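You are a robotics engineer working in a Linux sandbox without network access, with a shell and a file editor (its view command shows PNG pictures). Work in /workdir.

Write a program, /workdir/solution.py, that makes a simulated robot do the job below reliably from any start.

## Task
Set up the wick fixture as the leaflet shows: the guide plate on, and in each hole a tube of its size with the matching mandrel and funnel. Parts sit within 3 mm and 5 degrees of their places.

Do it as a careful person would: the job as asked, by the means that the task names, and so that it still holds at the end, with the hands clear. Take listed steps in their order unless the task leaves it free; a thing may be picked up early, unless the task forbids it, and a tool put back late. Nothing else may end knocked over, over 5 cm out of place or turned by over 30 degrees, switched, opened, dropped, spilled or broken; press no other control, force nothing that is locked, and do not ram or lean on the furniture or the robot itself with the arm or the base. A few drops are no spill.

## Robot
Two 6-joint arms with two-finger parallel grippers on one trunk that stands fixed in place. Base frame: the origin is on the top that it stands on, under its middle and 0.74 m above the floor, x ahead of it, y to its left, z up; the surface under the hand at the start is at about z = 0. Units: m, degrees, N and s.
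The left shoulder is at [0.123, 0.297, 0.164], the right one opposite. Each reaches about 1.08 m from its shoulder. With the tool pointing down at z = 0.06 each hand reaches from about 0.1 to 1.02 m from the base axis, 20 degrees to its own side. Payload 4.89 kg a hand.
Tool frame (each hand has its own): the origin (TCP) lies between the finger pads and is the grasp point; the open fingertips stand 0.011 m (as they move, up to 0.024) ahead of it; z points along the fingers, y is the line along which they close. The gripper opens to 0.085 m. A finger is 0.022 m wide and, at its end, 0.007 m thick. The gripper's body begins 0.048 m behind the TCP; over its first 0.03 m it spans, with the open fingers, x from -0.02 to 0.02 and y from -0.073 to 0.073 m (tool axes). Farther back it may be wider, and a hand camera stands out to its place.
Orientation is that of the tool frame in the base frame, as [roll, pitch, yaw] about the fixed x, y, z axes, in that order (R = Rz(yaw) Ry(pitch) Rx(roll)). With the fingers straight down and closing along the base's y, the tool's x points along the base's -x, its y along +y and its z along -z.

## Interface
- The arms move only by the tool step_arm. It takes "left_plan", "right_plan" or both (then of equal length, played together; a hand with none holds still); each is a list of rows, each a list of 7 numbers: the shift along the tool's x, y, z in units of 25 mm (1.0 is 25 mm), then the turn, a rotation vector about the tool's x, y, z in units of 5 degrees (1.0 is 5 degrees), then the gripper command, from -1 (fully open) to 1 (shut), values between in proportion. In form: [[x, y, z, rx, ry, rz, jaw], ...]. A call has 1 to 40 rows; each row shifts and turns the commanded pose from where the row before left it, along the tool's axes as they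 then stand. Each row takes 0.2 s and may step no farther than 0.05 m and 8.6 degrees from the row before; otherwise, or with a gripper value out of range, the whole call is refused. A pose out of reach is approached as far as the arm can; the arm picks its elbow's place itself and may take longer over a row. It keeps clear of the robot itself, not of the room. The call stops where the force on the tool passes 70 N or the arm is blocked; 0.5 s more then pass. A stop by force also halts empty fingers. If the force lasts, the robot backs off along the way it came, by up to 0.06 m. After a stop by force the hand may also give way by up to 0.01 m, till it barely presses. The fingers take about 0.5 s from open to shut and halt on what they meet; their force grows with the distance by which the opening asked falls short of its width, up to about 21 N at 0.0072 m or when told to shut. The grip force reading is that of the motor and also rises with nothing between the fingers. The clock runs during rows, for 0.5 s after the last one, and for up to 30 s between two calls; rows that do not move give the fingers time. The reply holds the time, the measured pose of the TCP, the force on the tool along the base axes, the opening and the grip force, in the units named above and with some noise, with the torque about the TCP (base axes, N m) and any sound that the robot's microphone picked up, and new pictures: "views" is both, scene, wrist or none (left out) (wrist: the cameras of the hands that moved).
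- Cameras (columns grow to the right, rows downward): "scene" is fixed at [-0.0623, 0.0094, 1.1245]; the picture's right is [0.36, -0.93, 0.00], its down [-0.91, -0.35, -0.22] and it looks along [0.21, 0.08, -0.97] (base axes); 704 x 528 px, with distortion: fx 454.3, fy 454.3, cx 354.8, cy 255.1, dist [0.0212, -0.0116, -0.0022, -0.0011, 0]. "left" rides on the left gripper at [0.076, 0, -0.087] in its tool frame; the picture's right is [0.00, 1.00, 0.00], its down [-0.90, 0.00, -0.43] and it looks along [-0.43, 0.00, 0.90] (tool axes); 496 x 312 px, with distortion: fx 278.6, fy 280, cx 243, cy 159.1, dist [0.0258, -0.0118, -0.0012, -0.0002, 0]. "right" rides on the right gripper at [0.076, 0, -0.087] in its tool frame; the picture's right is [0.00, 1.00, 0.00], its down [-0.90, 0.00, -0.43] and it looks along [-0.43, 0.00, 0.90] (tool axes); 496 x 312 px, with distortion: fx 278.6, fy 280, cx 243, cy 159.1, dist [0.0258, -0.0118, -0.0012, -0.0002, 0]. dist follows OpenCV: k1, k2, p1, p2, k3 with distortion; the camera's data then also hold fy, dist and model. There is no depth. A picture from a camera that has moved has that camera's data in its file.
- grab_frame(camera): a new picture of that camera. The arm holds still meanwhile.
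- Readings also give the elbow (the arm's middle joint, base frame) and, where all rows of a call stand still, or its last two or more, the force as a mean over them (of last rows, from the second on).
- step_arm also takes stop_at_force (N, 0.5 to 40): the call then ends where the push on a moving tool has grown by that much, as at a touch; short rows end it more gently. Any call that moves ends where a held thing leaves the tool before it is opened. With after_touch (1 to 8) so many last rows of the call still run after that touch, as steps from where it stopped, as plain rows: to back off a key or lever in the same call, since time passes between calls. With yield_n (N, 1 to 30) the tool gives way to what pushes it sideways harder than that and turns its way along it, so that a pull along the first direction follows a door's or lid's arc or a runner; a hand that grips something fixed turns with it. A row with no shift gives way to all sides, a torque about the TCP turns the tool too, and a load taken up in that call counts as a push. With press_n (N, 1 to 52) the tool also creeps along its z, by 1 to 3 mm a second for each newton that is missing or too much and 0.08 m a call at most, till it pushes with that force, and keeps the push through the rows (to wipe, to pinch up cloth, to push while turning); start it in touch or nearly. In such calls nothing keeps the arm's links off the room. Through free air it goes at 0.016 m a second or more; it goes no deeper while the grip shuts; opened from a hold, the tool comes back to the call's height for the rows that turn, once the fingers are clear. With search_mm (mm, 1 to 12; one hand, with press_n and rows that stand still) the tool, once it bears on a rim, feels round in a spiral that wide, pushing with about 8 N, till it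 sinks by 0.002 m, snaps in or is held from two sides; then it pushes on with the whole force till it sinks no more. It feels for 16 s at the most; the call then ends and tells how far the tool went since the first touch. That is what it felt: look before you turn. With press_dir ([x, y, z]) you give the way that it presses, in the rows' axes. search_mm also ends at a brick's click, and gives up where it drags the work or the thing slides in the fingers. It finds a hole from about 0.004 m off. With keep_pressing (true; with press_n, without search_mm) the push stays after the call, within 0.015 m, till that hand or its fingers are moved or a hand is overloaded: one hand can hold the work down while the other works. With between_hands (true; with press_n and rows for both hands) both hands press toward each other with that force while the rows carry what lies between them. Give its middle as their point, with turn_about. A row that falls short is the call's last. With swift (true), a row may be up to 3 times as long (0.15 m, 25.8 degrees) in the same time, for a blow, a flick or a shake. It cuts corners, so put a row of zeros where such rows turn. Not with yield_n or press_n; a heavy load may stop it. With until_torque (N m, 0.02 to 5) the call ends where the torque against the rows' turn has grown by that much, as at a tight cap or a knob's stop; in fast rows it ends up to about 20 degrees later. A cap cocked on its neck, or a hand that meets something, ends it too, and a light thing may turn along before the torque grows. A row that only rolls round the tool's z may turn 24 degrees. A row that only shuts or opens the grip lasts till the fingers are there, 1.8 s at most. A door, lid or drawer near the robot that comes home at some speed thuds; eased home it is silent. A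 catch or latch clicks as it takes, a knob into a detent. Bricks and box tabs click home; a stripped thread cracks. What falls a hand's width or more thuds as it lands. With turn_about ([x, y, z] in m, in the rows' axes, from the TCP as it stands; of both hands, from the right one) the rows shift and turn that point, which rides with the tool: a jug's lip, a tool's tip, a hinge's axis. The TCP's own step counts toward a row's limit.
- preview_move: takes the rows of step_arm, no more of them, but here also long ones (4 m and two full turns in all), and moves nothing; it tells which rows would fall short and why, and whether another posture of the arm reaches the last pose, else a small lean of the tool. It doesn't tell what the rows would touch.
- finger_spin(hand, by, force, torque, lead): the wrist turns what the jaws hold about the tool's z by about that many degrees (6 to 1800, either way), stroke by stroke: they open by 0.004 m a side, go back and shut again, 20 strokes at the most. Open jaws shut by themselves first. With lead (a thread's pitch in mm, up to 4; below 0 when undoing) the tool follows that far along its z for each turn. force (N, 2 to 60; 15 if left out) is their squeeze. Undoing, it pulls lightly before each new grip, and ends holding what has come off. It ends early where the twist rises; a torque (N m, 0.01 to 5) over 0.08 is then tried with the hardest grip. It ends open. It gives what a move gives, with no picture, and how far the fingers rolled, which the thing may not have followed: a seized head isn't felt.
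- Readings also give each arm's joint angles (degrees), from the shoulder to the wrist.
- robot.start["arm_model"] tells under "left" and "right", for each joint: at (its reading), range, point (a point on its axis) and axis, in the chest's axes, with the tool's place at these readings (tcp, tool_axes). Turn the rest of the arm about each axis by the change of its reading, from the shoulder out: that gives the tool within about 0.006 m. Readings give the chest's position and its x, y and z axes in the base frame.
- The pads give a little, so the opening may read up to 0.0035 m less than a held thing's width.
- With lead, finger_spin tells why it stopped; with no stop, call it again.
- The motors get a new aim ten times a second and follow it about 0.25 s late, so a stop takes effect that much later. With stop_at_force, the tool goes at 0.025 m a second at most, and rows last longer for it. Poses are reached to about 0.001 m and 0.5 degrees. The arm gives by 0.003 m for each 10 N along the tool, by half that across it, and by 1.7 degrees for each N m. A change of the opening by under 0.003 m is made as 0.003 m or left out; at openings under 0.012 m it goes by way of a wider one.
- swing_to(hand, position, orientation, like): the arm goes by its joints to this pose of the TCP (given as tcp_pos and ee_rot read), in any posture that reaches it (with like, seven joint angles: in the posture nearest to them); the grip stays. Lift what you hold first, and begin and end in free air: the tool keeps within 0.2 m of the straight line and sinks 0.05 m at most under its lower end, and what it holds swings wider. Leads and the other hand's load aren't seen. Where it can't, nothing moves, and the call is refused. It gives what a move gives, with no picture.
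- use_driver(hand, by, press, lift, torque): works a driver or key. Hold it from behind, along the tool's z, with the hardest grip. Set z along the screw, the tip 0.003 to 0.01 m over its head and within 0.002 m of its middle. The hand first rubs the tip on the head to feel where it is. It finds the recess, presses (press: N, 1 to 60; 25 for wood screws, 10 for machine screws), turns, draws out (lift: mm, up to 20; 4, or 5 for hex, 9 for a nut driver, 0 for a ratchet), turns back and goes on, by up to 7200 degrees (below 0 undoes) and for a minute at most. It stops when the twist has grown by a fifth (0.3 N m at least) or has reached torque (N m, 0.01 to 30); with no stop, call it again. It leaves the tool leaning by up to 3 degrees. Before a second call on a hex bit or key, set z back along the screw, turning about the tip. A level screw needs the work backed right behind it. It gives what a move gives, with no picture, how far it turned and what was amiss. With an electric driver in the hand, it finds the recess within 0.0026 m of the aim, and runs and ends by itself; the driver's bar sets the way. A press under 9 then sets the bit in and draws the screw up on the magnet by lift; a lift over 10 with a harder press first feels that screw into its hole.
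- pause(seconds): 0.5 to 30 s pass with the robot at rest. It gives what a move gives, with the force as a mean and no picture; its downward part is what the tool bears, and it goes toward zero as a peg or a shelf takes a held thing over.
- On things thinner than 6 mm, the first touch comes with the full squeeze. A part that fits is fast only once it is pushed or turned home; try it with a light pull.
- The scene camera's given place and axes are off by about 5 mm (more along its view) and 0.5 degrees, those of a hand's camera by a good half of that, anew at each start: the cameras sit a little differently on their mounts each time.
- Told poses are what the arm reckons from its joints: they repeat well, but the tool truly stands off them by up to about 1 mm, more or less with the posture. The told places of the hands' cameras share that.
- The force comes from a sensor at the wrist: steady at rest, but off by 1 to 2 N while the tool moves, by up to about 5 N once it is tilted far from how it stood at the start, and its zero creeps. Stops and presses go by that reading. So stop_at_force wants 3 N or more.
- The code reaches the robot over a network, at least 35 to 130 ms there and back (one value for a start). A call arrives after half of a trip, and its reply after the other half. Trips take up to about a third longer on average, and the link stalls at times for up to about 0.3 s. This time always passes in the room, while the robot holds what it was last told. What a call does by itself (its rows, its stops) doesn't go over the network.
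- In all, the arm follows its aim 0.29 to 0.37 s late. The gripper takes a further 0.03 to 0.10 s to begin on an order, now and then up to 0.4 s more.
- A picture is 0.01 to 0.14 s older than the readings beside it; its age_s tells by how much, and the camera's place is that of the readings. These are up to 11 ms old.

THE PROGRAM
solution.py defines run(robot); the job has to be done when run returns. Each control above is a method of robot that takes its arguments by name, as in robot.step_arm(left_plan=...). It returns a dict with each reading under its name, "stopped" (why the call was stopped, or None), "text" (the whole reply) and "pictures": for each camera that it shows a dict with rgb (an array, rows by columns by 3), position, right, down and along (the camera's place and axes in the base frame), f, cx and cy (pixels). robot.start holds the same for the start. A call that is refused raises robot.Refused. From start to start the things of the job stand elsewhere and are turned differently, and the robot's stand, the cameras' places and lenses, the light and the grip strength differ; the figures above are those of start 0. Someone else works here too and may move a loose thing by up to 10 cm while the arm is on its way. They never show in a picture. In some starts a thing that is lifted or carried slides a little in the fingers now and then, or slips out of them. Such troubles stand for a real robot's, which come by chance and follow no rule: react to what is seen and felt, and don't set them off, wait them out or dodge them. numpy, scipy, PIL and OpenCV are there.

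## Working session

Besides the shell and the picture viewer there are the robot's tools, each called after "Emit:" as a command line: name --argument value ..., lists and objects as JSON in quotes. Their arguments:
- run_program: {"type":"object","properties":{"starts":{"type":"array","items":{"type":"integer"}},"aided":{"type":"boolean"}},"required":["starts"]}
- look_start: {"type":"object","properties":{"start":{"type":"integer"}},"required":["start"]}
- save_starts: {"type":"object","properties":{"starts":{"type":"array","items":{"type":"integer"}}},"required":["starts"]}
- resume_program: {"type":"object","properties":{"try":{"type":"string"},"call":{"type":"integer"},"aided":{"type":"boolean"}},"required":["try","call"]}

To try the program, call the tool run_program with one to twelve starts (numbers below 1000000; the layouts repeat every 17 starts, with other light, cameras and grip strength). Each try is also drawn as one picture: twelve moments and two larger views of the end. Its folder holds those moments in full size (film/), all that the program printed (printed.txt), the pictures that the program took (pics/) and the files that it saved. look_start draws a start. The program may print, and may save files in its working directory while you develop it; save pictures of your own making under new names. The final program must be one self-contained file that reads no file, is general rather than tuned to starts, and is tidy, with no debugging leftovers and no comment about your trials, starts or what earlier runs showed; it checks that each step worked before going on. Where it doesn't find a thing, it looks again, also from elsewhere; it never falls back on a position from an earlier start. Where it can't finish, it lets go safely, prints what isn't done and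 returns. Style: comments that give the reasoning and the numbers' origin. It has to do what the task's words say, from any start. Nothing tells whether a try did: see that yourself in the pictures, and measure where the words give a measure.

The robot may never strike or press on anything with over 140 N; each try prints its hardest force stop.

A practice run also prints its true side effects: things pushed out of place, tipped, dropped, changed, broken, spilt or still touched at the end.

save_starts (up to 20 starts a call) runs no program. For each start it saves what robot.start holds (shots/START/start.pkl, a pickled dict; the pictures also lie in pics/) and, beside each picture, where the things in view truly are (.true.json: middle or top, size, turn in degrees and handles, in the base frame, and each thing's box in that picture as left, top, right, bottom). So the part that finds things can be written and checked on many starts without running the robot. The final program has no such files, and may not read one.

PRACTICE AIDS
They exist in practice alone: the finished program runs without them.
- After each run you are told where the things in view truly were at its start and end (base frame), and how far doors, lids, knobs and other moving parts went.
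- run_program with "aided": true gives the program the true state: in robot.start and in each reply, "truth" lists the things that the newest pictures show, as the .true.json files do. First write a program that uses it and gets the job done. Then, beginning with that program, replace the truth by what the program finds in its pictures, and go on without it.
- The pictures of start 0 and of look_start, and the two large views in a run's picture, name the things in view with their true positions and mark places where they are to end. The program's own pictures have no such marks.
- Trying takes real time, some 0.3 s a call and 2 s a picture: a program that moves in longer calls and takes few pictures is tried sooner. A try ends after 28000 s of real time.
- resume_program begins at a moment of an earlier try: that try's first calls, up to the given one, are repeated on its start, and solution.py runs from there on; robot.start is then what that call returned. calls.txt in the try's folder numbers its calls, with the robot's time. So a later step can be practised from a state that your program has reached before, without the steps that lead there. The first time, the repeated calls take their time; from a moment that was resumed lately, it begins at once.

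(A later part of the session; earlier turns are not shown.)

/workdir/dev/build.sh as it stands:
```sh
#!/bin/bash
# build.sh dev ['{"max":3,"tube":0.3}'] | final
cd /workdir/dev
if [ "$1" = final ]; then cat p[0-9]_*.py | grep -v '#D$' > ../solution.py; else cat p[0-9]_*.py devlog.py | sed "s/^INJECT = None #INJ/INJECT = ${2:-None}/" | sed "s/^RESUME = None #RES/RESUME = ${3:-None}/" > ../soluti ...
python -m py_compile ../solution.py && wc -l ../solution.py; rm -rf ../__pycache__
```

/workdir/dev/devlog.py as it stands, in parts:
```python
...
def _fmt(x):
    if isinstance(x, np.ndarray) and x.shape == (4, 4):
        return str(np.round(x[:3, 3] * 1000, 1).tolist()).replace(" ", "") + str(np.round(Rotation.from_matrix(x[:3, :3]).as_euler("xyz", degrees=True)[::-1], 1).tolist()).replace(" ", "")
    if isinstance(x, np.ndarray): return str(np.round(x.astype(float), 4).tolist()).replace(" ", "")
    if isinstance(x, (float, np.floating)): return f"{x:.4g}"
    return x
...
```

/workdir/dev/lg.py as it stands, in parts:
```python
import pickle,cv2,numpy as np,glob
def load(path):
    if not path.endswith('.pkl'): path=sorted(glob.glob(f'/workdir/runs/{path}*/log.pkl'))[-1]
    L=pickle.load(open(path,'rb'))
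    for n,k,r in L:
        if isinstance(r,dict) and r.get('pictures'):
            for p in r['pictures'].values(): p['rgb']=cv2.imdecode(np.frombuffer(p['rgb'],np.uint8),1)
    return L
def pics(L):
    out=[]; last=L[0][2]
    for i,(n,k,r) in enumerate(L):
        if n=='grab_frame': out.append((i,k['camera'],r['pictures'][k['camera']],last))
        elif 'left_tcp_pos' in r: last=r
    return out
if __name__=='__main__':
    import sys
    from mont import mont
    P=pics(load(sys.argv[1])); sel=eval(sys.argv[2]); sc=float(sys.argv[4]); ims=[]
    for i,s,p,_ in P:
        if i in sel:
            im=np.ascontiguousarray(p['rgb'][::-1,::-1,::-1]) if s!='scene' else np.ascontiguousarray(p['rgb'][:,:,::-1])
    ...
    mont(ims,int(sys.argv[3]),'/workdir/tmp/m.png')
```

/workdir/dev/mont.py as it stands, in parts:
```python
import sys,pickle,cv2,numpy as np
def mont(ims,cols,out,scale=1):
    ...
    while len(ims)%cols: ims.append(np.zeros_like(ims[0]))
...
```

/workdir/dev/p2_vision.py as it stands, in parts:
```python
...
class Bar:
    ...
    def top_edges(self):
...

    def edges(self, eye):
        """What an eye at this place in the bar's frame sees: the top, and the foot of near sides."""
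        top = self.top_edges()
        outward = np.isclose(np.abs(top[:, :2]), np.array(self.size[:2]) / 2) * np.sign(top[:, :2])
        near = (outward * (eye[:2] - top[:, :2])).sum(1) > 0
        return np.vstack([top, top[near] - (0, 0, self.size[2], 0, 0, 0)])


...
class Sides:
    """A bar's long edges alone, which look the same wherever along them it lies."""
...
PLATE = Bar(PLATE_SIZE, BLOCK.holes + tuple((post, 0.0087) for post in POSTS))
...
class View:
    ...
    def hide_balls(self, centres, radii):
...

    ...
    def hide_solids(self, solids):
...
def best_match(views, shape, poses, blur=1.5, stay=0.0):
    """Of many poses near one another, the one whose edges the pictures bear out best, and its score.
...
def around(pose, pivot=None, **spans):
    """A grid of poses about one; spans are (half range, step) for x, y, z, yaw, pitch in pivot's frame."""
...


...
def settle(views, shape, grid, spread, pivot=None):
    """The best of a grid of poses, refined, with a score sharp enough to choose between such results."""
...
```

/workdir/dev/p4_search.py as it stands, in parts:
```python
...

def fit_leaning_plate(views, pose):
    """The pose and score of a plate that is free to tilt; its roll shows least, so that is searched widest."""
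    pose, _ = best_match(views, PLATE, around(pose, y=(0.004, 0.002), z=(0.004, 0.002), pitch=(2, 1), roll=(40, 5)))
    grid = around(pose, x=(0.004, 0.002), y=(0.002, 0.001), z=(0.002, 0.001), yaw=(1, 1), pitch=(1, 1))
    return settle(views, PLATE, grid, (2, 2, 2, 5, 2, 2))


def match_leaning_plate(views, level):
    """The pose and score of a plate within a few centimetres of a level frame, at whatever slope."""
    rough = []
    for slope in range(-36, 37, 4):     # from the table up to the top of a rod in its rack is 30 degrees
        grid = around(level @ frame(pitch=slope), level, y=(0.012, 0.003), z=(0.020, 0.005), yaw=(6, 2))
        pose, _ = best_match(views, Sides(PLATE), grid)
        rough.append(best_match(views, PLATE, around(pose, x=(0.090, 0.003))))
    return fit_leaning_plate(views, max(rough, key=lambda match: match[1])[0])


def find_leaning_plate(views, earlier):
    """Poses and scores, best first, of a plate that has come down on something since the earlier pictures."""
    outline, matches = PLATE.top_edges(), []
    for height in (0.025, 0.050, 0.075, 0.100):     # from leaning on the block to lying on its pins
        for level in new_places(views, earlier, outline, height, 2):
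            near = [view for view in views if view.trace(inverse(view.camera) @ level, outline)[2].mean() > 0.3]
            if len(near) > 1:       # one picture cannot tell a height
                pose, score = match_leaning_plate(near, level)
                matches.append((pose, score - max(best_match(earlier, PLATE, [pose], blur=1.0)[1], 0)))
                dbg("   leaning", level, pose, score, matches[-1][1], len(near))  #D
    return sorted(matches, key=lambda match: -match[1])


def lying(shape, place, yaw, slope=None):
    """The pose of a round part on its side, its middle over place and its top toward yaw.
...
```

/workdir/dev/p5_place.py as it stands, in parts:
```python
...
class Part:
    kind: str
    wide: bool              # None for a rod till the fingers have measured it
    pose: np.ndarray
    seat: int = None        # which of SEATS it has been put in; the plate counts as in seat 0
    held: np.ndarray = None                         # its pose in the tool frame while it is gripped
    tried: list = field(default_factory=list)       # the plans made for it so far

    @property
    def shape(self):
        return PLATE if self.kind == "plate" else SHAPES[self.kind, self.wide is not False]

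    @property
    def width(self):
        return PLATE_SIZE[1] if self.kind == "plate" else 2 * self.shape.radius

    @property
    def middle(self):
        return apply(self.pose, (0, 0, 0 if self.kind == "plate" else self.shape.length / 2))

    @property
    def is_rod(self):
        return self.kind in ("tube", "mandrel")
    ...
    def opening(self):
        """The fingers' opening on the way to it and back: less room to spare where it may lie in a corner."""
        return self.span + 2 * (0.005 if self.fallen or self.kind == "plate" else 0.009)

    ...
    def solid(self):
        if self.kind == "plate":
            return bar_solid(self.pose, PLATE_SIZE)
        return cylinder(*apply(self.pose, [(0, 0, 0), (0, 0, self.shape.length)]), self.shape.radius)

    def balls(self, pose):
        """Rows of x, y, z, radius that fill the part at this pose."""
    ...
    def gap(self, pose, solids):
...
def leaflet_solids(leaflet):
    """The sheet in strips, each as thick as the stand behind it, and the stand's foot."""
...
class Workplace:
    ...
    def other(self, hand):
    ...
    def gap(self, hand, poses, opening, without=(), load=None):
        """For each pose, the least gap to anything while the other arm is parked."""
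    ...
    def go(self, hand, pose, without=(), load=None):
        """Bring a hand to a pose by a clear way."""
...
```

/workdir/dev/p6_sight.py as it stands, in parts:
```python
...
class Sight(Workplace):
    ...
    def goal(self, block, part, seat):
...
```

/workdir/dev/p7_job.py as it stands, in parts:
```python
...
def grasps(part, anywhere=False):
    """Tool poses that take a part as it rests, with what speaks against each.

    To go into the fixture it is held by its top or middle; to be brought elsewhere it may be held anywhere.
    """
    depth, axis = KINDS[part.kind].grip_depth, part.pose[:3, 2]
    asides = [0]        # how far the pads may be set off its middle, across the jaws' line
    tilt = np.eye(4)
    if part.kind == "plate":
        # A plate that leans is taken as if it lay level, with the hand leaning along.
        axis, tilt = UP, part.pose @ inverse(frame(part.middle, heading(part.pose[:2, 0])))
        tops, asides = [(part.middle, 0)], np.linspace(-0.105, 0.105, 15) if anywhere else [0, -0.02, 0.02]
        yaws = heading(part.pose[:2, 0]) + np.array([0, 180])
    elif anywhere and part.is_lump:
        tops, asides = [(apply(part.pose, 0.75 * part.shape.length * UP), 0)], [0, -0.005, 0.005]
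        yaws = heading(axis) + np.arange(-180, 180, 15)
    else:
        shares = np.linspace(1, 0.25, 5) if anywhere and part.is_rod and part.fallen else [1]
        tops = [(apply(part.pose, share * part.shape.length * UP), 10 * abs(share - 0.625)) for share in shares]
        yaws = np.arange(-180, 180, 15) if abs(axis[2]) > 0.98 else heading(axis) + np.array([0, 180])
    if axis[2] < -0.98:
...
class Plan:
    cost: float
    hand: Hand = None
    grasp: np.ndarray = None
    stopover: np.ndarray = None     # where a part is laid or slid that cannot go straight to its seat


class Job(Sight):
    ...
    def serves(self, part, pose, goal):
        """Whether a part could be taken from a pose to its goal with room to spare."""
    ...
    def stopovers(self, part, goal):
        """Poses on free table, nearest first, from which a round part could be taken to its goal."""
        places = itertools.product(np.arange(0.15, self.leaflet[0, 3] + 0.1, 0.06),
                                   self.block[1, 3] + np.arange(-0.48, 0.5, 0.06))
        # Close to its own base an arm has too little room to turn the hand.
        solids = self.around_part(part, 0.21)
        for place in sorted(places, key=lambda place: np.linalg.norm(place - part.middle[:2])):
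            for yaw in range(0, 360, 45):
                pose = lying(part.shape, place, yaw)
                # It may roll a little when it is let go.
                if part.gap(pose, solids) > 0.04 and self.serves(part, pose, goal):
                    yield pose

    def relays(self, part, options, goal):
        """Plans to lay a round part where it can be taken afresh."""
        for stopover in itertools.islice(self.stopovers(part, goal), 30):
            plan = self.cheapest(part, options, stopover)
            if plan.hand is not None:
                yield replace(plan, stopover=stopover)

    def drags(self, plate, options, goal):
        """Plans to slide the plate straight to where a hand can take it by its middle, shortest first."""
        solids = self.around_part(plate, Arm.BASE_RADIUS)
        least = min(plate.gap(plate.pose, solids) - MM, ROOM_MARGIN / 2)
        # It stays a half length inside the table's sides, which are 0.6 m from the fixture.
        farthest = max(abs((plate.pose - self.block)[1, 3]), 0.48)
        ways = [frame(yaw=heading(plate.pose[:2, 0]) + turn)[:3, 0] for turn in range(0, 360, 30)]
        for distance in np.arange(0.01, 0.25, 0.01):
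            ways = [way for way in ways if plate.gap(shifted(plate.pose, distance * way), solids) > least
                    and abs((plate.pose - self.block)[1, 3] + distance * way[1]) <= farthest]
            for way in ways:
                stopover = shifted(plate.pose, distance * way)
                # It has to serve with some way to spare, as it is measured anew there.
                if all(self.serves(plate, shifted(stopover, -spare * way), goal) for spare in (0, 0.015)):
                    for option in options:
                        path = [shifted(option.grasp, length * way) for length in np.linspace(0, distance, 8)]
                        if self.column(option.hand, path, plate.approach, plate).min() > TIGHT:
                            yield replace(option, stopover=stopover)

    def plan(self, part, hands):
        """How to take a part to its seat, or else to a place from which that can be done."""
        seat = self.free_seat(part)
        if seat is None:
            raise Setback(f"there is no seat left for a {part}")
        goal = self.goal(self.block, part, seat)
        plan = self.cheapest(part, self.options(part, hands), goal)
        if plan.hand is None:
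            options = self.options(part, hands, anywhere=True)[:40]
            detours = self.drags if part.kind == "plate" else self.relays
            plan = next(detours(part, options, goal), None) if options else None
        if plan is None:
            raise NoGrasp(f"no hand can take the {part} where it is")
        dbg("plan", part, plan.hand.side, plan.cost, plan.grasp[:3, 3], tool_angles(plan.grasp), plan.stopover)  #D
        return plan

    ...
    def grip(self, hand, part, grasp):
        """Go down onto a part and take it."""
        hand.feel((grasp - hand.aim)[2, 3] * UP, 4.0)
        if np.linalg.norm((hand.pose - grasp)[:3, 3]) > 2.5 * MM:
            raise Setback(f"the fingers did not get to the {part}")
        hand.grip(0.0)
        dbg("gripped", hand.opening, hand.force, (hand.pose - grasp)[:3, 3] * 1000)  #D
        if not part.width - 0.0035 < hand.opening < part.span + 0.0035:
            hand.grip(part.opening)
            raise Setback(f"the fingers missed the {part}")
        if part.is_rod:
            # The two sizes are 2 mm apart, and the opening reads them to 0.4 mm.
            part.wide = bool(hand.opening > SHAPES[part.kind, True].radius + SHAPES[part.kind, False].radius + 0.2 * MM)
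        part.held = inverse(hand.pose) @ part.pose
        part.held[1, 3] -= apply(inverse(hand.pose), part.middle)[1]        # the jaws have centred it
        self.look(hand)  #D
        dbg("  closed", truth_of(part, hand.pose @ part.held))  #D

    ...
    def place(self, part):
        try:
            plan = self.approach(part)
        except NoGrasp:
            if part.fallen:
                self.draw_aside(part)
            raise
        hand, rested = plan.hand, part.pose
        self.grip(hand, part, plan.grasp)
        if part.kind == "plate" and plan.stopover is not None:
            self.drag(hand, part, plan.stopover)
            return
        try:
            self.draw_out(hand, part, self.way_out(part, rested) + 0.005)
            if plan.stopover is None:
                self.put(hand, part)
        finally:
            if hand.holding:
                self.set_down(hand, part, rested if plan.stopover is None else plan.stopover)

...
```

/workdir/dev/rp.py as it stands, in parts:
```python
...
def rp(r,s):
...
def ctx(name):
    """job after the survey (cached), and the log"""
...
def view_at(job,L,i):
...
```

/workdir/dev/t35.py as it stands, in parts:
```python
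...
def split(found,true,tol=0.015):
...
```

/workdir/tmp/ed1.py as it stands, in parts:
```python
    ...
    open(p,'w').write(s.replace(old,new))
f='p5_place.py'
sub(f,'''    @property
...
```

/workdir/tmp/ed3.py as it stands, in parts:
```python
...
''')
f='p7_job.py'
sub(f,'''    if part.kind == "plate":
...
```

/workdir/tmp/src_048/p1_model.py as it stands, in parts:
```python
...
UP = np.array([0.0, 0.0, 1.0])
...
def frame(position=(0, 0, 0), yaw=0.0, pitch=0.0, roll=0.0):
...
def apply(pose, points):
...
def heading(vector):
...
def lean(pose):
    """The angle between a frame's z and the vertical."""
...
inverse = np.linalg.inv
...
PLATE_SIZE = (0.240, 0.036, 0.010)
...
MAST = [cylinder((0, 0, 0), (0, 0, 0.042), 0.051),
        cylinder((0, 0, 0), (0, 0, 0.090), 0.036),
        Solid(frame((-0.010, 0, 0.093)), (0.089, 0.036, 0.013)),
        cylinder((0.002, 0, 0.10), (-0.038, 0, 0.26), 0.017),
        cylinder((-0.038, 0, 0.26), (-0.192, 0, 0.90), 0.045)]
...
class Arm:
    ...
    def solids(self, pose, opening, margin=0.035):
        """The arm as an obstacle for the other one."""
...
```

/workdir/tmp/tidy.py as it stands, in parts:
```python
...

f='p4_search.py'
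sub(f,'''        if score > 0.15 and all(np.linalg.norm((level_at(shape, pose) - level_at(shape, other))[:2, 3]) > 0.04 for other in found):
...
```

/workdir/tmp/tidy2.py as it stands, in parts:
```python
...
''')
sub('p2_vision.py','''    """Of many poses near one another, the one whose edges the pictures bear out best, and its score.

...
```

```bash
cd /workdir/dev && ./build.sh dev '{"plate_drops":4}'
```

```text
2275 ../solution.py
```

Emit:
run_program --starts '[27,44,78,39,48,21]' --aided true

```text
start 27: the program ran to its end; ended at 472 s after 342 calls; force stops 0; side effects: none; picture: runs/052_start27/film.png
truly, at the start (base frame, m): guide plate middle [0.333, 0.568, 0.005], turned -177.0 degrees; wide copper tube middle [0.4, 0.422, 0.06], turned -90.0 degrees; thick mandrel middle [0.4, -0.093, 0.068], turned -90.0 degrees; wide funnel middle [0.085, -0.038, 0.016], turned -29.0 degrees; narrow copper tube middle [0.4, 0.467, 0.06], turned -90.0 degrees; thin mandrel middle [0.4, -0.184, 0.068], turned -90.0 degrees; narrow funnel middle [0.418, 0.037, 0.016], turned 112.0 degrees; thin mandrel middle [0.401, -0.229, 0.068], turned -90.0 degrees; narrow funnel middle [0.556, -0.138, 0.016], turned 37.0 degrees; wide copper tube middle [0.4, 0.377, 0.06], turned -90.0 degrees; thick mandrel middle [0.4, -0.138, 0.068], turned -90.0 degrees; wide funnel middle [0.221, 0.186, 0.016], turned 86.0 degrees; wick leaflet middle [0.579, 0.107, 0.133], turned -90.0 degrees
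truly, at the end (base frame, m): guide plate middle [0.34, 0.12, 0.067], turned 90.0 degrees; wide copper tube middle [0.4, 0.422, 0.06], turned -90.0 degrees; thick mandrel middle [0.4, -0.093, 0.068], turned -90.0 degrees; wide funnel middle [0.085, -0.038, 0.016], turned -29.0 degrees; narrow copper tube middle [0.4, 0.467, 0.06], turned -90.0 degrees; thin mandrel middle [0.4, -0.184, 0.068], turned -90.0 degrees; narrow funnel middle [0.418, 0.037, 0.016], turned 112.0 degrees; narrow copper tube middle [0.4, 0.332, 0.06], turned -90.0 degrees; thin mandrel middle [0.401, -0.229, 0.068], turned -90.0 degrees; narrow funnel middle [0.556, -0.138, 0.016], turned 37.0 degrees; wide copper tube middle [0.4, 0.377, 0.06], turned -90.0 degrees; thick mandrel middle [0.4, -0.138, 0.068], turned -90.0 degrees; wide funnel middle [0.203, 0.189, 0.016], turned 69.0 degrees
plate: INJECTED: the held thing left the tool
plate: INJECTED: the held thing left the tool
plate: INJECTED: the held thing left the tool
plate: INJECTED: the held thing left the tool
plate: stopped in row 5 (left hand): the held thing left the tool; the commanded pose is now the measured one
Not in place: tube, tube, tube, tube, mandrel, mandrel, mandrel, mandrel, wide funnel, wide funnel, narrow funnel, narrow funnel
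calls 343 pics 91 sim 471.7 cpu 80

start 44: the program ran to its end; ended at 490 s after 333 calls; force stops 0; side effects: none; picture: runs/052_start44/film.png
truly, at the start (base frame, m): guide plate middle [0.333, 0.568, 0.005], turned -177.0 degrees; wide copper tube middle [0.4, 0.423, 0.06], turned -90.0 degrees; thick mandrel middle [0.4, -0.092, 0.068], turned -90.0 degrees; wide funnel middle [0.085, -0.038, 0.016], turned -29.0 degrees; narrow copper tube middle [0.4, 0.467, 0.06], turned -90.0 degrees; thin mandrel middle [0.4, -0.184, 0.068], turned -90.0 degrees; narrow funnel middle [0.418, 0.037, 0.016], turned 112.0 degrees; narrow copper tube middle [0.4, 0.332, 0.06], turned -90.0 degrees; thin mandrel middle [0.401, -0.228, 0.068], turned -90.0 degrees; narrow funnel middle [0.556, -0.138, 0.016], turned 37.0 degrees; wide copper tube middle [0.4, 0.378, 0.06], turned -90.0 degrees; thick mandrel middle [0.4, -0.137, 0.068], turned -90.0 degrees; wide funnel middle [0.221, 0.187, 0.016], turned 86.0 degrees; wick leaflet middle [0.579, 0.107, 0.133], turned -90.0 degrees
truly, at the end (base frame, m): guide plate middle [0.34, 0.12, 0.067], turned -90.0 degrees; wide copper tube middle [0.4, 0.423, 0.06], turned -90.0 degrees; thick mandrel middle [0.4, -0.092, 0.068], turned -90.0 degrees; wide funnel middle [0.085, -0.038, 0.016], turned -29.0 degrees; narrow copper tube middle [0.4, 0.467, 0.06], turned -90.0 degrees; thin mandrel middle [0.4, -0.184, 0.068], turned -90.0 degrees; narrow funnel middle [0.418, 0.037, 0.016], turned 112.0 degrees; narrow copper tube middle [0.4, 0.332, 0.06], turned -90.0 degrees; thin mandrel middle [0.401, -0.228, 0.068], turned -90.0 degrees; narrow funnel middle [0.556, -0.138, 0.016], turned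 37.0 degrees; wide copper tube middle [0.4, 0.378, 0.06], turned -90.0 degrees; thick mandrel middle [0.4, -0.137, 0.068], turned -90.0 degrees
plate: INJECTED: the held thing left the tool
plate: INJECTED: the held thing left the tool
plate: INJECTED: the held thing left the tool
plate: INJECTED: the held thing left the tool
Not in place: tube, tube, tube, tube, mandrel, mandrel, mandrel, mandrel, wide funnel, wide funnel, narrow funnel, narrow funnel
calls 334 pics 89 sim 490.3 cpu 61

start 78: the program ran to its end; ended at 568 s after 398 calls; force stops 0; side effects: none; picture: runs/052_start78/film.png
truly, at the start (base frame, m): guide plate middle [0.333, 0.568, 0.005], turned -177.0 degrees; wide copper tube middle [0.4, 0.422, 0.06], turned -90.0 degrees; thick mandrel middle [0.4, -0.093, 0.068], turned -90.0 degrees; wide funnel middle [0.085, -0.038, 0.016], turned -29.0 degrees; narrow copper tube middle [0.4, 0.467, 0.06], turned -90.0 degrees; thin mandrel middle [0.4, -0.184, 0.068], turned -90.0 degrees; narrow funnel middle [0.418, 0.037, 0.016], turned 112.0 degrees; narrow copper tube middle [0.4, 0.332, 0.06], turned -90.0 degrees; thin mandrel middle [0.401, -0.229, 0.068], turned -90.0 degrees; narrow funnel middle [0.556, -0.138, 0.016], turned 37.0 degrees; wide copper tube middle [0.4, 0.377, 0.06], turned -90.0 degrees; thick mandrel middle [0.4, -0.138, 0.068], turned -90.0 degrees; wide funnel middle [0.221, 0.186, 0.016], turned 86.0 degrees; wick leaflet middle [0.579, 0.107, 0.133], turned -90.0 degrees
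truly, at the end (base frame, m): guide plate middle [0.34, 0.119, 0.067], turned 90.0 degrees; wide copper tube middle [0.4, 0.422, 0.06], turned -90.0 degrees; thick mandrel middle [0.4, -0.093, 0.068], turned -90.0 degrees; wide funnel middle [0.085, -0.038, 0.016], turned -29.0 degrees; narrow copper tube middle [0.4, 0.467, 0.06], turned -90.0 degrees; thin mandrel middle [0.4, -0.184, 0.068], turned -90.0 degrees; narrow funnel middle [0.418, 0.037, 0.016], turned 112.0 degrees; narrow copper tube middle [0.4, 0.332, 0.06], turned -90.0 degrees; thin mandrel middle [0.401, -0.229, 0.068], turned -90.0 degrees; narrow funnel middle [0.556, -0.138, 0.016], turned 37.0 degrees; wide copper tube middle [0.4, 0.377, 0.06], turned -90.0 degrees; thick mandrel middle [0.4, -0.138, 0.068], turned -90.0 degrees; wide funnel middle [0.22, 0.187, 0.016], turned 86.0 degrees
plate: INJECTED: the held thing left the tool
plate: INJECTED: the held thing left the tool
plate: INJECTED: the held thing left the tool
plate: INJECTED: the held thing left the tool
Not in place: tube, tube, tube, tube, mandrel, mandrel, mandrel, mandrel, wide funnel, wide funnel, narrow funnel, narrow funnel
calls 399 pics 108 sim 568.4 cpu 103

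start 39: the program ran to its end; ended at 559 s after 396 calls; force stops 0; side effects: none; picture: runs/052_start39/film.png
truly, at the start (base frame, m): guide plate middle [0.49, 0.275, 0.005], turned 67.0 degrees; wide copper tube middle [0.4, 0.223, 0.06], turned -90.0 degrees; thick mandrel middle [0.4, -0.292, 0.068], turned -90.0 degrees; wide funnel middle [0.515, -0.441, 0.016], turned 10.0 degrees; narrow copper tube middle [0.4, 0.267, 0.06], turned -90.0 degrees; thin mandrel middle [0.4, -0.384, 0.068], turned -90.0 degrees; narrow copper tube middle [0.4, 0.132, 0.06], turned -90.0 degrees; thin mandrel middle [0.401, -0.428, 0.068], turned -90.0 degrees; narrow funnel middle [0.303, -0.309, 0.016], turned 162.0 degrees; wide copper tube middle [0.4, 0.178, 0.06], turned -90.0 degrees; thick mandrel middle [0.4, -0.337, 0.068], turned -90.0 degrees; wide funnel middle [0.41, 0.014, 0.016], turned 40.0 degrees; wick leaflet middle [0.576, -0.099, 0.133], turned -86.0 degrees
truly, at the end (base frame, m): guide plate middle [0.452, 0.217, 0.047], turned 54.0 degrees; wide copper tube middle [0.4, 0.223, 0.06], turned -90.0 degrees; thick mandrel middle [0.4, -0.292, 0.068], turned -90.0 degrees; wide funnel middle [0.515, -0.441, 0.016], turned 10.0 degrees; thin mandrel middle [0.4, -0.384, 0.068], turned -90.0 degrees; narrow copper tube middle [0.402, 0.13, 0.06], turned -75.0 degrees; thin mandrel middle [0.401, -0.428, 0.068], turned -90.0 degrees; narrow funnel middle [0.303, -0.309, 0.016], turned 162.0 degrees; wide copper tube middle [0.398, 0.18, 0.06], turned -75.0 degrees; thick mandrel middle [0.4, -0.337, 0.068], turned -90.0 degrees; wide funnel middle [0.41, 0.014, 0.016], turned 40.0 degrees
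plate: INJECTED: the held thing left the tool
plate: INJECTED: the held thing left the tool
plate: INJECTED: the held thing left the tool
plate: the plate has slipped out
plate: INJECTED: the held thing left the tool
CRASH RuntimeError: lost
calls 397 pics 107 sim 558.7 cpu 134

start 48: the program ran to its end; ended at 626 s after 403 calls; force stops 0; side effects: none; picture: runs/052_start48/film.png
truly, at the start (base frame, m): guide plate middle [0.198, 0.422, 0.005], turned -122.0 degrees; wide copper tube middle [0.35, 0.372, 0.06], turned -90.0 degrees; thick mandrel middle [0.35, -0.143, 0.068], turned -90.0 degrees; wide funnel middle [0.272, -0.162, 0.016], turned 19.0 degrees; narrow copper tube middle [0.35, 0.417, 0.06], turned -90.0 degrees; thin mandrel middle [0.35, -0.234, 0.068], turned -90.0 degrees; narrow copper tube middle [0.35, 0.282, 0.06], turned -90.0 degrees; thin mandrel middle [0.351, -0.278, 0.068], turned -90.0 degrees; narrow funnel middle [0.19, -0.231, 0.016], turned -153.0 degrees; wide copper tube middle [0.35, 0.327, 0.06], turned -90.0 degrees; thick mandrel middle [0.35, -0.188, 0.068], turned -90.0 degrees; wide funnel middle [0.137, 0.087, 0.016], turned 119.0 degrees; wick leaflet middle [0.54, 0.017, 0.133], turned -90.0 degrees; starter kit leaflet middle [0.851, -0.45, 0.133], turned 90.0 degrees
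truly, at the end (base frame, m): guide plate middle [0.29, 0.07, 0.067], turned 90.0 degrees; wide copper tube middle [0.35, 0.372, 0.06], turned -90.0 degrees; thick mandrel middle [0.35, -0.143, 0.068], turned -90.0 degrees; wide funnel middle [0.272, -0.162, 0.016], turned 19.0 degrees; narrow copper tube middle [0.35, 0.417, 0.06], turned -90.0 degrees; thin mandrel middle [0.35, -0.234, 0.068], turned -90.0 degrees; narrow copper tube middle [0.35, 0.282, 0.06], turned -90.0 degrees; thin mandrel middle [0.351, -0.278, 0.068], turned -90.0 degrees; narrow funnel middle [0.19, -0.231, 0.016], turned -153.0 degrees; wide copper tube middle [0.35, 0.327, 0.06], turned -90.0 degrees; thick mandrel middle [0.35, -0.188, 0.068], turned -90.0 degrees; wide funnel middle [0.137, 0.087, 0.016], turned 119.0 degrees
plate: INJECTED: the held thing left the tool
plate: INJECTED: the held thing left the tool
plate: INJECTED: the held thing left the tool
plate: INJECTED: the held thing left the tool
Not in place: tube, tube, tube, tube, mandrel, mandrel, mandrel, mandrel, wide funnel, wide funnel, narrow funnel, narrow funnel
calls 404 pics 111 sim 625.6 cpu 112

start 21: the program ran to its end; ended at 539 s after 357 calls; force stops 0; side effects: none; picture: runs/052_start21/film.png
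truly, at the start (base frame, m): guide plate middle [0.209, 0.321, 0.005], turned -83.0 degrees; wide copper tube middle [0.35, 0.373, 0.06], turned -90.0 degrees; thick mandrel middle [0.35, -0.142, 0.068], turned -90.0 degrees; wide funnel middle [0.264, -0.258, 0.016], turned -156.0 degrees; narrow copper tube middle [0.35, 0.417, 0.06], turned -90.0 degrees; thin mandrel middle [0.35, -0.234, 0.068], turned -90.0 degrees; narrow funnel middle [0.103, 0.117, 0.016], turned 60.0 degrees; narrow copper tube middle [0.35, 0.282, 0.06], turned -90.0 degrees; thin mandrel middle [0.351, -0.278, 0.068], turned -90.0 degrees; narrow funnel middle [0.31, -0.362, 0.016], turned 70.0 degrees; wide copper tube middle [0.35, 0.328, 0.06], turned -90.0 degrees; thick mandrel middle [0.35, -0.187, 0.068], turned -90.0 degrees; wide funnel middle [0.215, 0.013, 0.016], turned 120.0 degrees; wick leaflet middle [0.518, 0.079, 0.133], turned -95.0 degrees
truly, at the end (base frame, m): guide plate middle [0.29, 0.07, 0.067], turned -90.0 degrees; wide copper tube middle [0.35, 0.373, 0.06], turned -90.0 degrees; thick mandrel middle [0.35, -0.142, 0.068], turned -90.0 degrees; narrow copper tube middle [0.35, 0.417, 0.06], turned -90.0 degrees; thin mandrel middle [0.35, -0.234, 0.068], turned -90.0 degrees; narrow funnel middle [0.069, 0.095, 0.012], turned -85.0 degrees; narrow copper tube middle [0.35, 0.282, 0.06], turned -90.0 degrees; thin mandrel middle [0.351, -0.278, 0.068], turned -90.0 degrees; narrow funnel middle [0.31, -0.362, 0.016], turned 70.0 degrees; wide copper tube middle [0.35, 0.328, 0.06], turned -90.0 degrees; thick mandrel middle [0.35, -0.187, 0.068], turned -90.0 degrees; wide funnel middle [0.215, 0.013, 0.016], turned 120.0 degrees
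plate: INJECTED: the held thing left the tool
plate: INJECTED: the held thing left the tool
plate: INJECTED: the held thing left the tool
plate: INJECTED: the held thing left the tool
Not in place: tube, tube, tube, tube, mandrel, mandrel, mandrel, mandrel, wide funnel, wide funnel, narrow funnel, narrow funnel
calls 358 pics 97 sim 538.7 cpu 78
```

```bash
cd /workdir && for s in 27 44 78 39 48 21; do echo == $s; grep -E "examined|SETBACK|gripped" runs/052_start$s/debug.txt | grep -v INJECTED | awk '/examined/ {if ($6>0.33) print; else last=$0; next} /SETBACK/ {print}' | cut -c1-150; done; grep -E "examined" runs/052_start39/debug.txt | tail -2 | cut -c1-160; python - <<'EOF'
import cv2,sys,glob; sys.path.insert(0,'dev')
from mont import mont
import lg
L=lg.load('052_start39'); P=lg.pics(L)
sel=[p for p in P if p[1]=='left'][-22:]
best=[p for p in sel if any('guide' in t['name'] for t in L[p[0]][2]['truth'])][-6:]
mont([p[2]['rgb'][::-1,::-1,::-1].copy() for p in best],3,'tmp/m.png')
EOF
```

```text
== 27
[258 t352] examined plate [257.0,115.8,31.2][23.2,-9.3,-3.9] 10.04 0.8412 3 T[guide [-0.1,0.8,0.3] tilt 10 yaw -157.0]
[272 t365] SETBACK plate stopped in row 5 (left hand): the held thing left the tool; the commanded pose is now the measured one T[guide [1.1,-4.9,1.2]
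[320 t444] examined plate [255.9,121.7,31.0][29.3,-9.0,-5.0] 10.26 0.8467 3 T[guide [-0.2,0.7,1.0] tilt 10 yaw -151.0]
== 44
[144 t193] examined plate [351.0,310.2,12.2][128.3,-0.1,-5.5] 5.55 0.7829 3 T[guide [-0.6,0.5,0.2] tilt 5 yaw 128.0]
== 78
[240 t337] examined plate [273.9,199.6,30.2][115.5,7.5,-15.6] 17.28 0.8732 3 T[guide [-0.6,-0.4,0.4] tilt 163 yaw 116.0]
[303 t430] examined plate [260.7,195.6,27.1][111.9,6.1,-14.9] 16.1 0.8565 3 T[guide [0.1,-0.4,0.3] tilt 164 yaw 112.0]
== 39
[131 t165] examined plate [456.7,208.1,70.0][53.3,30.3,-0.6] 30.34 0.6846 3 T[guide [-0.8,0.1,0.7] tilt 30 yaw 53.0]
[186 t243] examined plate [451.9,206.5,70.3][54.2,30.6,-0.2] 30.56 0.6759 3 T[guide [-0.6,-0.6,1.0] tilt 30 yaw 54.0]
[241 t325] examined plate [448.6,207.9,70.4][56.2,30.8,-0.3] 30.75 0.6649 3 T[guide [-0.8,-0.2,1.1] tilt 30 yaw 56.0]
[253 t339] SETBACK plate the plate has slipped out T[guide [-1.9,-3.5,1.2] tilt 30 yaw 56.0]
[294 t400] examined plate [449.0,210.6,69.4][56.8,30.2,-0.5] 30.17 0.6764 3 T[guide [-1.4,-0.5,0.1] tilt 30 yaw 56.0]
== 48
[94 t119] examined plate [291.9,70.6,81.6][90.0,-0.3,0.1] 0.3325 0.0266 3 T[guide [-30.1,-161.4,69.6] tilt 175 yaw 139.0]
[140 t196] examined plate [322.9,231.3,12.4][139.5,0.0,-5.9] 5.857 0.7859 3 T[guide [1.2,-0.3,0.4] tilt 175 yaw 139.0]
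[237 t355] examined plate [313.3,155.4,40.5][42.4,-0.1,-2.1] 2.094 0.835 3 T[guide [0.4,-0.7,0.5] tilt 0 yaw -137.0]
[309 t477] examined plate [337.3,115.3,35.6][55.2,10.1,11.9] 15.56 0.8637 3 T[guide [1.0,-0.8,-0.2] tilt 18 yaw -125.0]
[381 t594] examined plate [373.5,95.9,27.5][62.4,6.3,9.5] 11.44 0.8652 3 T[guide [1.5,-1.2,0.6] tilt 14 yaw -118.0]
== 21
[335 t509] examined plate [235.9,116.8,36.2][15.2,-12.1,-3.2] 12.49 0.7829 3 T[guide [-1.0,-0.2,1.3] tilt 12 yaw -165.0]
[386 t538] examined plate [745.5,537.1,10.0][90.5,0.0,-0.0] 0.00459 0.2863 2 T[guide [293.5,320.1,-42.0] tilt 80 yaw 54.0]
[396 t559] examined plate [268.2,637.7,10.0][0.4,-0.0,0.0] 0.003354 0.1981 3 T[guide [-183.8,420.7,-42.0] tilt 80 yaw 54.0]
```

View /workdir/tmp/m.png

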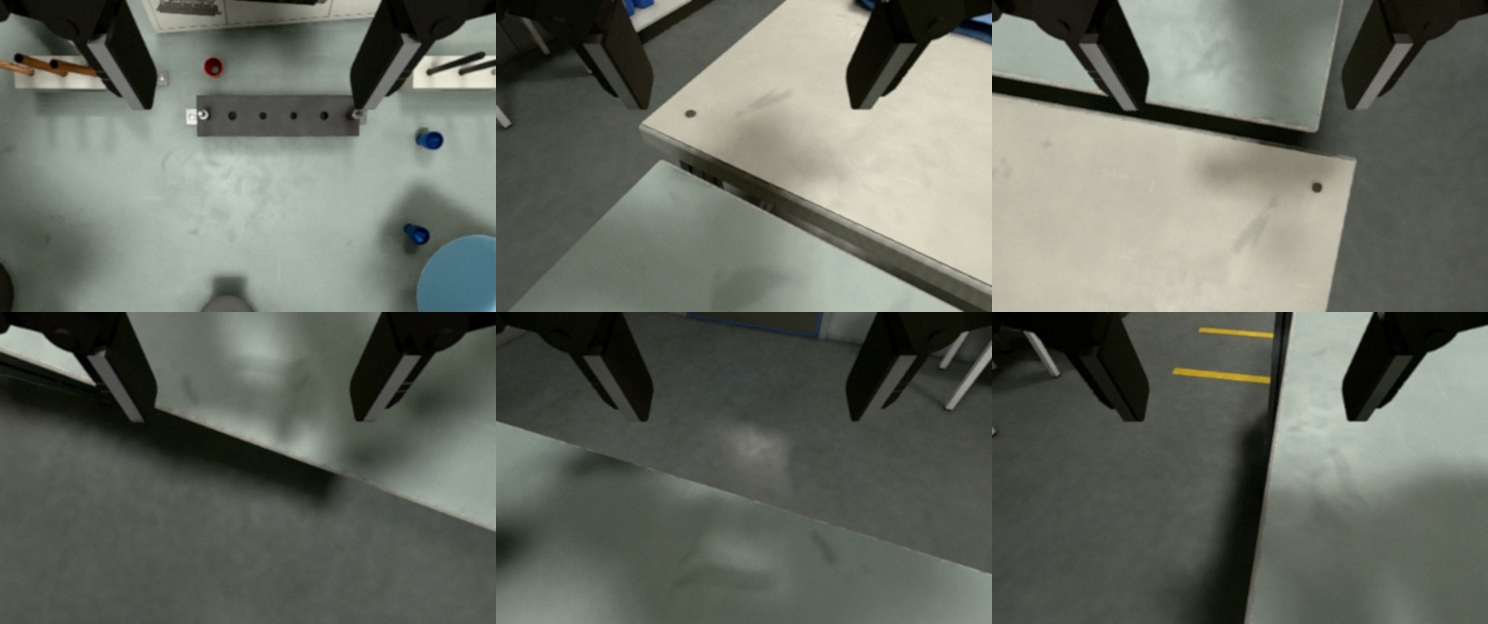

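```bash
cd /workdir && mkdir -p tmp/src_052 && cp dev/p[0-9]_*.py tmp/src_052/ && cd dev && python - <<'EOF'
def sub(f,a,b):
    s=open(f).read(); assert s.count(a)==1,(f,a,s.count(a)); open(f,'w').write(s.replace(a,b))
sub('p2_vision.py','''        """What an eye at this place in the bar's frame sees: the top, and the foot of near sides."""
        top = self.top_edges()
''','''        """What an eye at this place in the bar's frame sees: the face that is toward it, and the near sides."""
        top = self.top_edges()
        foot = top - (0, 0, self.size[2], 0, 0, 0)
''')
sub('p2_vision.py','''        return np.vstack([top, top[near] - (0, 0, self.size[2], 0, 0, 0)])''','''        return np.vstack([top[near | (eye[2] > 0)], foot[near | (eye[2] < -self.size[2])]])''')
s=open('p4_search.py').read(); a=s.index('def fit_leaning_plate'); b=s.index('def find_leaning_plate')
s=s[:a]+'''def fit_leaning_plate(views, pose):
    """The pose and score of a plate that is free to tilt; its roll shows least, so that is searched widest."""
    pose, _ = best_match(views, PLATE, around(pose, y=(0.004, 0.002), z=(0.004, 0.002), pitch=(2, 1), roll=(30, 5)))
    grid = around(pose, x=(0.004, 0.002), y=(0.002, 0.001), z=(0.002, 0.001), yaw=(1, 1), pitch=(1, 1))
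    pose, score = settle(views, PLATE, grid, (2, 2, 2, 5, 2, 2))
    # Its two faces are alike, so the upper one counts as its top.
    return pose if pose[2, 2] > 0 else pose @ frame(-PLATE_SIZE[2] * UP, roll=180), score


def match_leaning_plate(views, level):
    """The pose and score of a plate within a few centimetres of a level frame, however it is tilted."""
    rough = []
    # From the table up to the top of a rod in its rack, it slopes by 30 degrees.
    for slope, roll in itertools.product(range(-36, 37, 4), (0, -45, 45, 90)):
        grid = around(level @ frame(pitch=slope, roll=roll), level, y=(0.018, 0.003), z=(0.015, 0.005), yaw=(6, 2))
        pose, _ = best_match(views, Sides(PLATE), grid)
        rough.append(best_match(views, PLATE, around(pose, x=(0.090, 0.003))))
    rough.sort(key=lambda match: -match[1])
    return max((fit_leaning_plate(views, pose) for pose, _ in rough[:3]), key=lambda match: match[1])


'''+s[b:]
open('p4_search.py','w').write(s)
sub('p5_place.py','''        return PLATE_SIZE[1] if self.kind == "plate" else 2 * self.shape.radius
''','''        if self.kind == "plate":
            return PLATE_SIZE[2 if self.on_edge else 1]
        return 2 * self.shape.radius
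''')
sub('p5_place.py','''    @property
    def is_lump(self):''','''    @property
    def on_edge(self):
        """The plate is wider than the gap between two racked rods, so if it falls in there it turns on its edge."""
        return self.kind == "plate" and abs(self.pose[2, 1]) > self.pose[2, 2]

    @property
    def is_lump(self):''')
sub('p5_place.py','''        return self.span + 2 * (0.005 if self.fallen or self.kind == "plate" else 0.009)''','''        cornered = lean(self.pose) < 10 if self.kind == "plate" else self.fallen
        return self.span + 2 * (0.005 if cornered else 0.009)''')
sub('p7_job.py','''        # A plate that leans is taken as if it lay level, with the hand leaning along.
        axis, tilt = UP, part.pose @ inverse(frame(part.middle, heading(part.pose[:2, 0])))
        tops, asides = [(part.middle, 0)], np.linspace(-0.105, 0.105, 15) if anywhere else [0, -0.02, 0.02]
''','''        # It is taken by whichever side is uppermost, as if that were level, with the hand leaning along.
        side = np.sign(part.pose[2, 1]) * part.on_edge
        upper = part.pose @ frame((0, side * PLATE_SIZE[1] / 2, -abs(side) * PLATE_SIZE[2] / 2), roll=-90 * side)
        axis, tilt = UP, upper @ inverse(frame(part.middle, heading(part.pose[:2, 0])))
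        tops = [(part.middle, 0)]
        asides = np.linspace(-0.105, 0.105, 15) if anywhere and not part.on_edge else [0, -0.02, 0.02]
''')
sub('p7_job.py','''    stopover: np.ndarray = None     # where a part is laid or slid that cannot go straight to its seat
''','''    stopover: np.ndarray = None     # where a part is brought that cannot go straight to its seat
    slid: bool = False              # whether it gets there without being lifted
''')
sub('p7_job.py','''        """Poses on free table, nearest first, from which a round part could be taken to its goal."""''','''        """Poses in which to let a part go on free table, nearest first, so that it can be taken to its goal."""''')
sub('p7_job.py','''                pose = lying(part.shape, place, yaw)
                # It may roll a little when it is let go.
                if part.gap(pose, solids) > 0.04 and self.serves(part, pose, goal):
                    yield pose
''','''                if part.on_edge:
                    # Stood on its lower edge at twice the 15 degrees at which it tips, it lies down flat.
                    pose = frame((*place, 0.021), yaw, roll=60 * np.sign(part.pose[2, 1]))
                    rest = frame((*place, PLATE_SIZE[2]), yaw)
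                else:
                    pose = rest = lying(part.shape, place, yaw)
                # It may roll a little when it is let go.
                if part.gap(rest, solids) > 0.04 and self.serves(part, rest, goal):
                    yield pose
''')
sub('p7_job.py','"""Plans to lay a round part where it can be taken afresh."""','"""Plans to lay a part where it can be taken afresh."""')
sub('p7_job.py','''                            yield replace(option, stopover=stopover)''','''                            yield replace(option, stopover=stopover, slid=True)''')
sub('p7_job.py','''self.drags if part.kind == "plate" else self.relays''','''self.drags if part.kind == "plate" and not part.on_edge else self.relays''')
sub('p7_job.py','''        if part.kind == "plate" and plan.stopover is not None:
''','''        if plan.slid:
''')
sub('p7_job.py','''        part.held[1, 3] -= apply(inverse(hand.pose), part.middle)[1]        # the jaws have centred it''','''        part.held[1, 3] -= (inverse(hand.pose) @ part.solid().pose)[1, 3]       # the jaws have centred it''')
EOF
cat > lp5.py <<'EOF'
# leaning-plate search on logged drops: each search over the table, against the truth
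exec(open('/workdir/dev/rp.py').read())
from multiprocessing import Pool
QUIET[0]=True
def searches(name):
    job,L=ctx(name); QUIET[0]=True
    marks=[int(l.split()[0][1:]) for l in open(glob.glob(f'/workdir/runs/{name}/debug.txt')[0]) if ' guesses ' in l]
    G=[i for i,(n,k,r) in enumerate(L) if n=='grab_frame']
    def V(i,parts):
        v=view_at(job,L,i); h=v.hand; o=job.other(h)
        v.hide_solids(MAST[:4]+h.arm.solids(h.pose,h.opening,0.01)[:5]+o.arm.solids(o.pose,o.opening,0.01)[:-1]); v.hide_solids(leaflet_solids(job.leaflet))
        for p in job.parts if parts else ():
            if p.kind!='plate': b=p.balls(p.pose); v.hide_balls(b[:,:3],b[:,3])
        return v
    first=[V(i,False) for i in G[:8]]; out=[]
    for m in marks:
        I=[i for i in G if i<=m][-8:]
        if abs(L[I[0]][2]['pictures'][L[I[0]][1]['camera']]['position'][1]-L[G[0]][2]['pictures'][L[G[0]][1]['camera']]['position'][1])>0.02 and abs(L[I[0]][2]['pictures'][L[I[0]][1]['camera']]['position'][1]+L[G[0]][2]['pictures'][L[G[0]][1]['camera']]['position'][1])>0.02: continue
        T=[t for i in I for t in L[i][2]['truth'] if 'guide' in t['name']][0]
        if T['centre'][2]<0.006 and ONLY: continue
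        t0=time.time(); R=find_leaning_plate([V(i,True) for i in I],first); P,s=R[0]
        out.append(f"{name} {m} true {np.round(np.array(T['centre'])*1000).tolist()} tilt {T['tilt']} | err {np.round((apply(P,(0,0,-0.005))-T['centre'])*1000).tolist()} {_fmt(P).split(']')[1]}] score {s:.2f} {time.time()-t0:.0f}s")
    return out
ONLY=True
if __name__=='__main__':
    for o in Pool(2).imap(searches,sys.argv[1:]): print(*o,sep='\n',flush=True)
EOF
timeout 570 python lp5.py 051_start61 052_start39
```

```text
051_start61 123 true [356.0, 343.0, 49.0] tilt 113 | err [-0.0, -2.0, -3.0] [51.6,-14.5,-68.4] score 0.53 42s
052_start39 120 true [456.0, 206.0, 65.0] tilt 30 | err [-2.0, 1.0, -1.0] [53.5,30.2,0.5] score 0.53 38s
052_start39 175 true [451.0, 205.0, 65.0] tilt 30 | err [-2.0, -0.0, -0.0] [54.2,30.3,0.3] score 0.46 37s
052_start39 230 true [448.0, 206.0, 65.0] tilt 30 | err [-2.0, 0.0, -0.0] [56.3,30.5,-3.1] score 0.43 37s
052_start39 283 true [449.0, 209.0, 65.0] tilt 30 | err [-2.0, -0.0, -1.0] [56.5,30.1,-1.7] score 0.44 35s
052_start39 337 true [452.0, 217.0, 47.0] tilt 80 | err [4.0, 1.0, -2.0] [54.6,18.9,88.1] score 0.46 35s
```

```bash
cd /workdir && grep DROP runs/051_start61/debug.txt runs/052_start39/debug.txt | cut -c1-90; cd dev && ./build.sh dev None '("051_start61","plate",[],None,None)'
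```

```text
runs/051_start61/debug.txt:[86 t95] DROP 10 20 [337.2,323.9,176.2][50.2,0.0,-0.0]
runs/052_start39/debug.txt:[83 t90] DROP 8 30 [458.9,203.8,216.1][36.4,0.1,-0.1]
runs/052_start39/debug.txt:[146 t183] DROP 2 28 [457.3,208.2,218.0][53.4,30.4,-0.5]
runs/052_start39/debug.txt:[201 t261] DROP 1 17 [452.4,206.0,184.0][54.2,30.7,0.0]
runs/052_start39/debug.txt:[309 t418] DROP 1 17 [449.3,210.0,185.0][56.8,30.3,-0.4]
2297 ../solution.py
```

Emit:
resume_program --try "051_start61" --call 86 --aided true

```text
start 61: the program ran to its end; ended at 336 s after 137 calls; force stops 0; side effects: none; picture: runs/053_start61/film.png
truly, at the start (base frame, m): wide copper tube middle [0.4, 0.422, 0.06], turned -90.0 degrees; thick mandrel middle [0.4, -0.093, 0.068], turned -90.0 degrees; wide funnel middle [0.085, -0.038, 0.016], turned -29.0 degrees; narrow copper tube middle [0.4, 0.467, 0.06], turned -90.0 degrees; thin mandrel middle [0.4, -0.184, 0.068], turned -90.0 degrees; narrow funnel middle [0.418, 0.037, 0.016], turned 112.0 degrees; narrow copper tube middle [0.4, 0.332, 0.06], turned -90.0 degrees; thin mandrel middle [0.401, -0.229, 0.068], turned -90.0 degrees; narrow funnel middle [0.556, -0.138, 0.016], turned 37.0 degrees; wide copper tube middle [0.4, 0.377, 0.06], turned -90.0 degrees; thick mandrel middle [0.4, -0.138, 0.068], turned -90.0 degrees; wide funnel middle [0.221, 0.186, 0.016], turned 86.0 degrees; wick leaflet middle [0.579, 0.107, 0.133], turned -90.0 degrees
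truly, at the end (base frame, m): guide plate middle [0.34, 0.12, 0.067], turned 90.0 degrees; wide copper tube middle [0.398, 0.425, 0.06], turned -105.0 degrees; thick mandrel middle [0.4, -0.093, 0.068], turned -90.0 degrees; wide funnel middle [0.085, -0.038, 0.016], turned -29.0 degrees; narrow copper tube middle [0.4, 0.467, 0.06], turned -90.0 degrees; thin mandrel middle [0.4, -0.184, 0.068], turned -90.0 degrees; narrow funnel middle [0.418, 0.037, 0.016], turned 112.0 degrees; narrow copper tube middle [0.4, 0.332, 0.06], turned -90.0 degrees; thin mandrel middle [0.401, -0.229, 0.068], turned -90.0 degrees; narrow funnel middle [0.556, -0.138, 0.016], turned 37.0 degrees; wide copper tube middle [0.402, 0.375, 0.06], turned -75.0 degrees; thick mandrel middle [0.4, -0.138, 0.068], turned -90.0 degrees; wide funnel middle [0.221, 0.186, 0.016], turned 86.0 degrees
calls 138 pics 36 sim 335.5 cpu 88
```

```bash
cd /workdir && grep -v -E "leaning \[|racks|funnel|calibrated" runs/053_start61/debug.txt | tail -n +4 | cut -c1-190 | tail -32; cd dev && ./build.sh dev None '("052_start39","plate",[],None,None)'
```

```text
[11 t122] examined plate [329.7,573.0,10.0][4.1,-0.0,0.0] 8.647e-05 0.003662 3 T[guide [-26.3,230.0,-44.0] tilt 113 yaw -128.0]
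[37 t143]   guesses [327.0,115.0,10.0][90.0,-0.0,0.0] 0.4915 -0.0065 [349.1,-597.0,10.0][0.0,-0.0,-0.0] 0.3896 0.3265 [363.3,342.3,10.0][50.0,0.0,0.0] 0.3415 -0.0065 [352.0,343.3,47.9][51.5,
[48 t191] examined plate [352.3,345.2,51.0][51.5,-15.0,-66.9] 67.75 0.7659 3 T[guide [0.3,-0.3,0.1] tilt 113 yaw -128.0]
[48 t191] plan plate left 5.811 [0.36,0.3244,0.0806] [44.8975,-28.6848,25.5758] [510.0,479.7,21.0][90.0,-0.0,-60.0]
[52 t196]   located plate [353.0,346.4,51.0][51.6,-15.0,-66.9] 0.8421 T[guide [0.9,0.9,0.1] tilt 113 yaw -128.0]
[52 t196] plan plate left 7.092 [0.3607,0.3257,0.0807] [44.938,-28.6859,25.5758] [510.0,479.7,21.0][90.0,-0.0,-60.0]
[55 t199]   located plate [353.6,348.0,51.0][51.6,-15.0,-66.9] 0.7561 T[guide [1.6,2.5,0.1] tilt 113 yaw -128.0]
[55 t199]   located plate [354.2,347.6,51.0][50.9,-15.0,-66.9] 0.7336 T[guide [2.1,2.1,0.1] tilt 113 yaw -128.0]
[58 t203] gripped 0.01 [0.2,-1.5,1.6] [-0.5539,-0.4835,-0.0535]
[59 t203]   closed T[guide [1.8,2.2,0.2] tilt 112 yaw -128.0]
[76 t232] examined plate [518.6,476.2,10.0][86.2,-0.0,-0.0] 0.001272 0.3185 3 T[guide [-6.4,0.2,0.0] tilt 180 yaw -90.0]
[102 t254]   guesses [526.0,474.0,10.0][90.0,-0.0,0.0] 0.7984 0.0855 [356.0,116.1,10.0][90.0,-0.0,0.0] 0.4888 -0.0065 [349.1,-597.0,10.0][0.0,-0.0,-0.0] 0.3892 0.3265 [525.6,474.4,11.6][90.2
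[113 t296] examined plate [525.5,475.7,10.1][90.1,-0.0,-0.0] 0.008981 0.7927 3 T[guide [0.5,-0.3,0.1] tilt 180 yaw -90.0]
[113 t296] plan plate left 3.594 [0.5255,0.4757,0.0255] [-89.9034,0.0087,0.0023] None
[117 t301]   located plate [525.5,475.4,10.1][90.1,-0.0,-0.0] 0.9085 T[guide [0.5,-0.6,0.1] tilt 180 yaw -90.0]
[117 t301] plan plate left 3.594 [0.5255,0.4754,0.0255] [-89.9488,0.0034,0.0022] None
[120 t303]   located plate [525.4,475.2,10.2][90.1,0.0,-0.0] 0.9917 T[guide [0.4,-0.8,0.2] tilt 180 yaw -90.0]
[120 t303]   located plate [525.4,475.3,10.2][90.1,0.0,-0.0] 0.9401 T[guide [0.4,-0.7,0.2] tilt 180 yaw -90.0]
[123 t308] gripped 0.036 [-0.2,-0.5,0.6] [-0.1385,0.2781,-0.0069]
[124 t308]   closed T[guide [0.3,-0.7,0.2] tilt 180 yaw -90.0]
[128 t318]   in hand [-1.0,0.3,-0.2][0.0,0.2,-0.0] 0.5549 0.5549 opening 0.036 1 T[guide [0.0,0.3,0.7] tilt 180 yaw 90.0]
[128 t318]   error [0.6,-0.1,-43.5][0.1,-0.0,-0.2]
[130 t322]   feel 0 19.61 [0.0568,-0.5088] [0.0,0.1,-1.7] 0.036
[130 t322] STOPPED stopped in row 2 (left hand): it sank and bears again, or is held from two sides; the commanded pose is now the measured one
[132 t329]   feel 0 -0.1933 [-1.2432,0.6912] [1.3,-0.4,-1.9] 0.036
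[135 t332] check plate [1.0,0.9,0.3][-0.0,0.1,-0.0] 0.8072 T[guide [-0.9,0.8,0.5] tilt 180 yaw 90.0]
2297 ../solution.py
```

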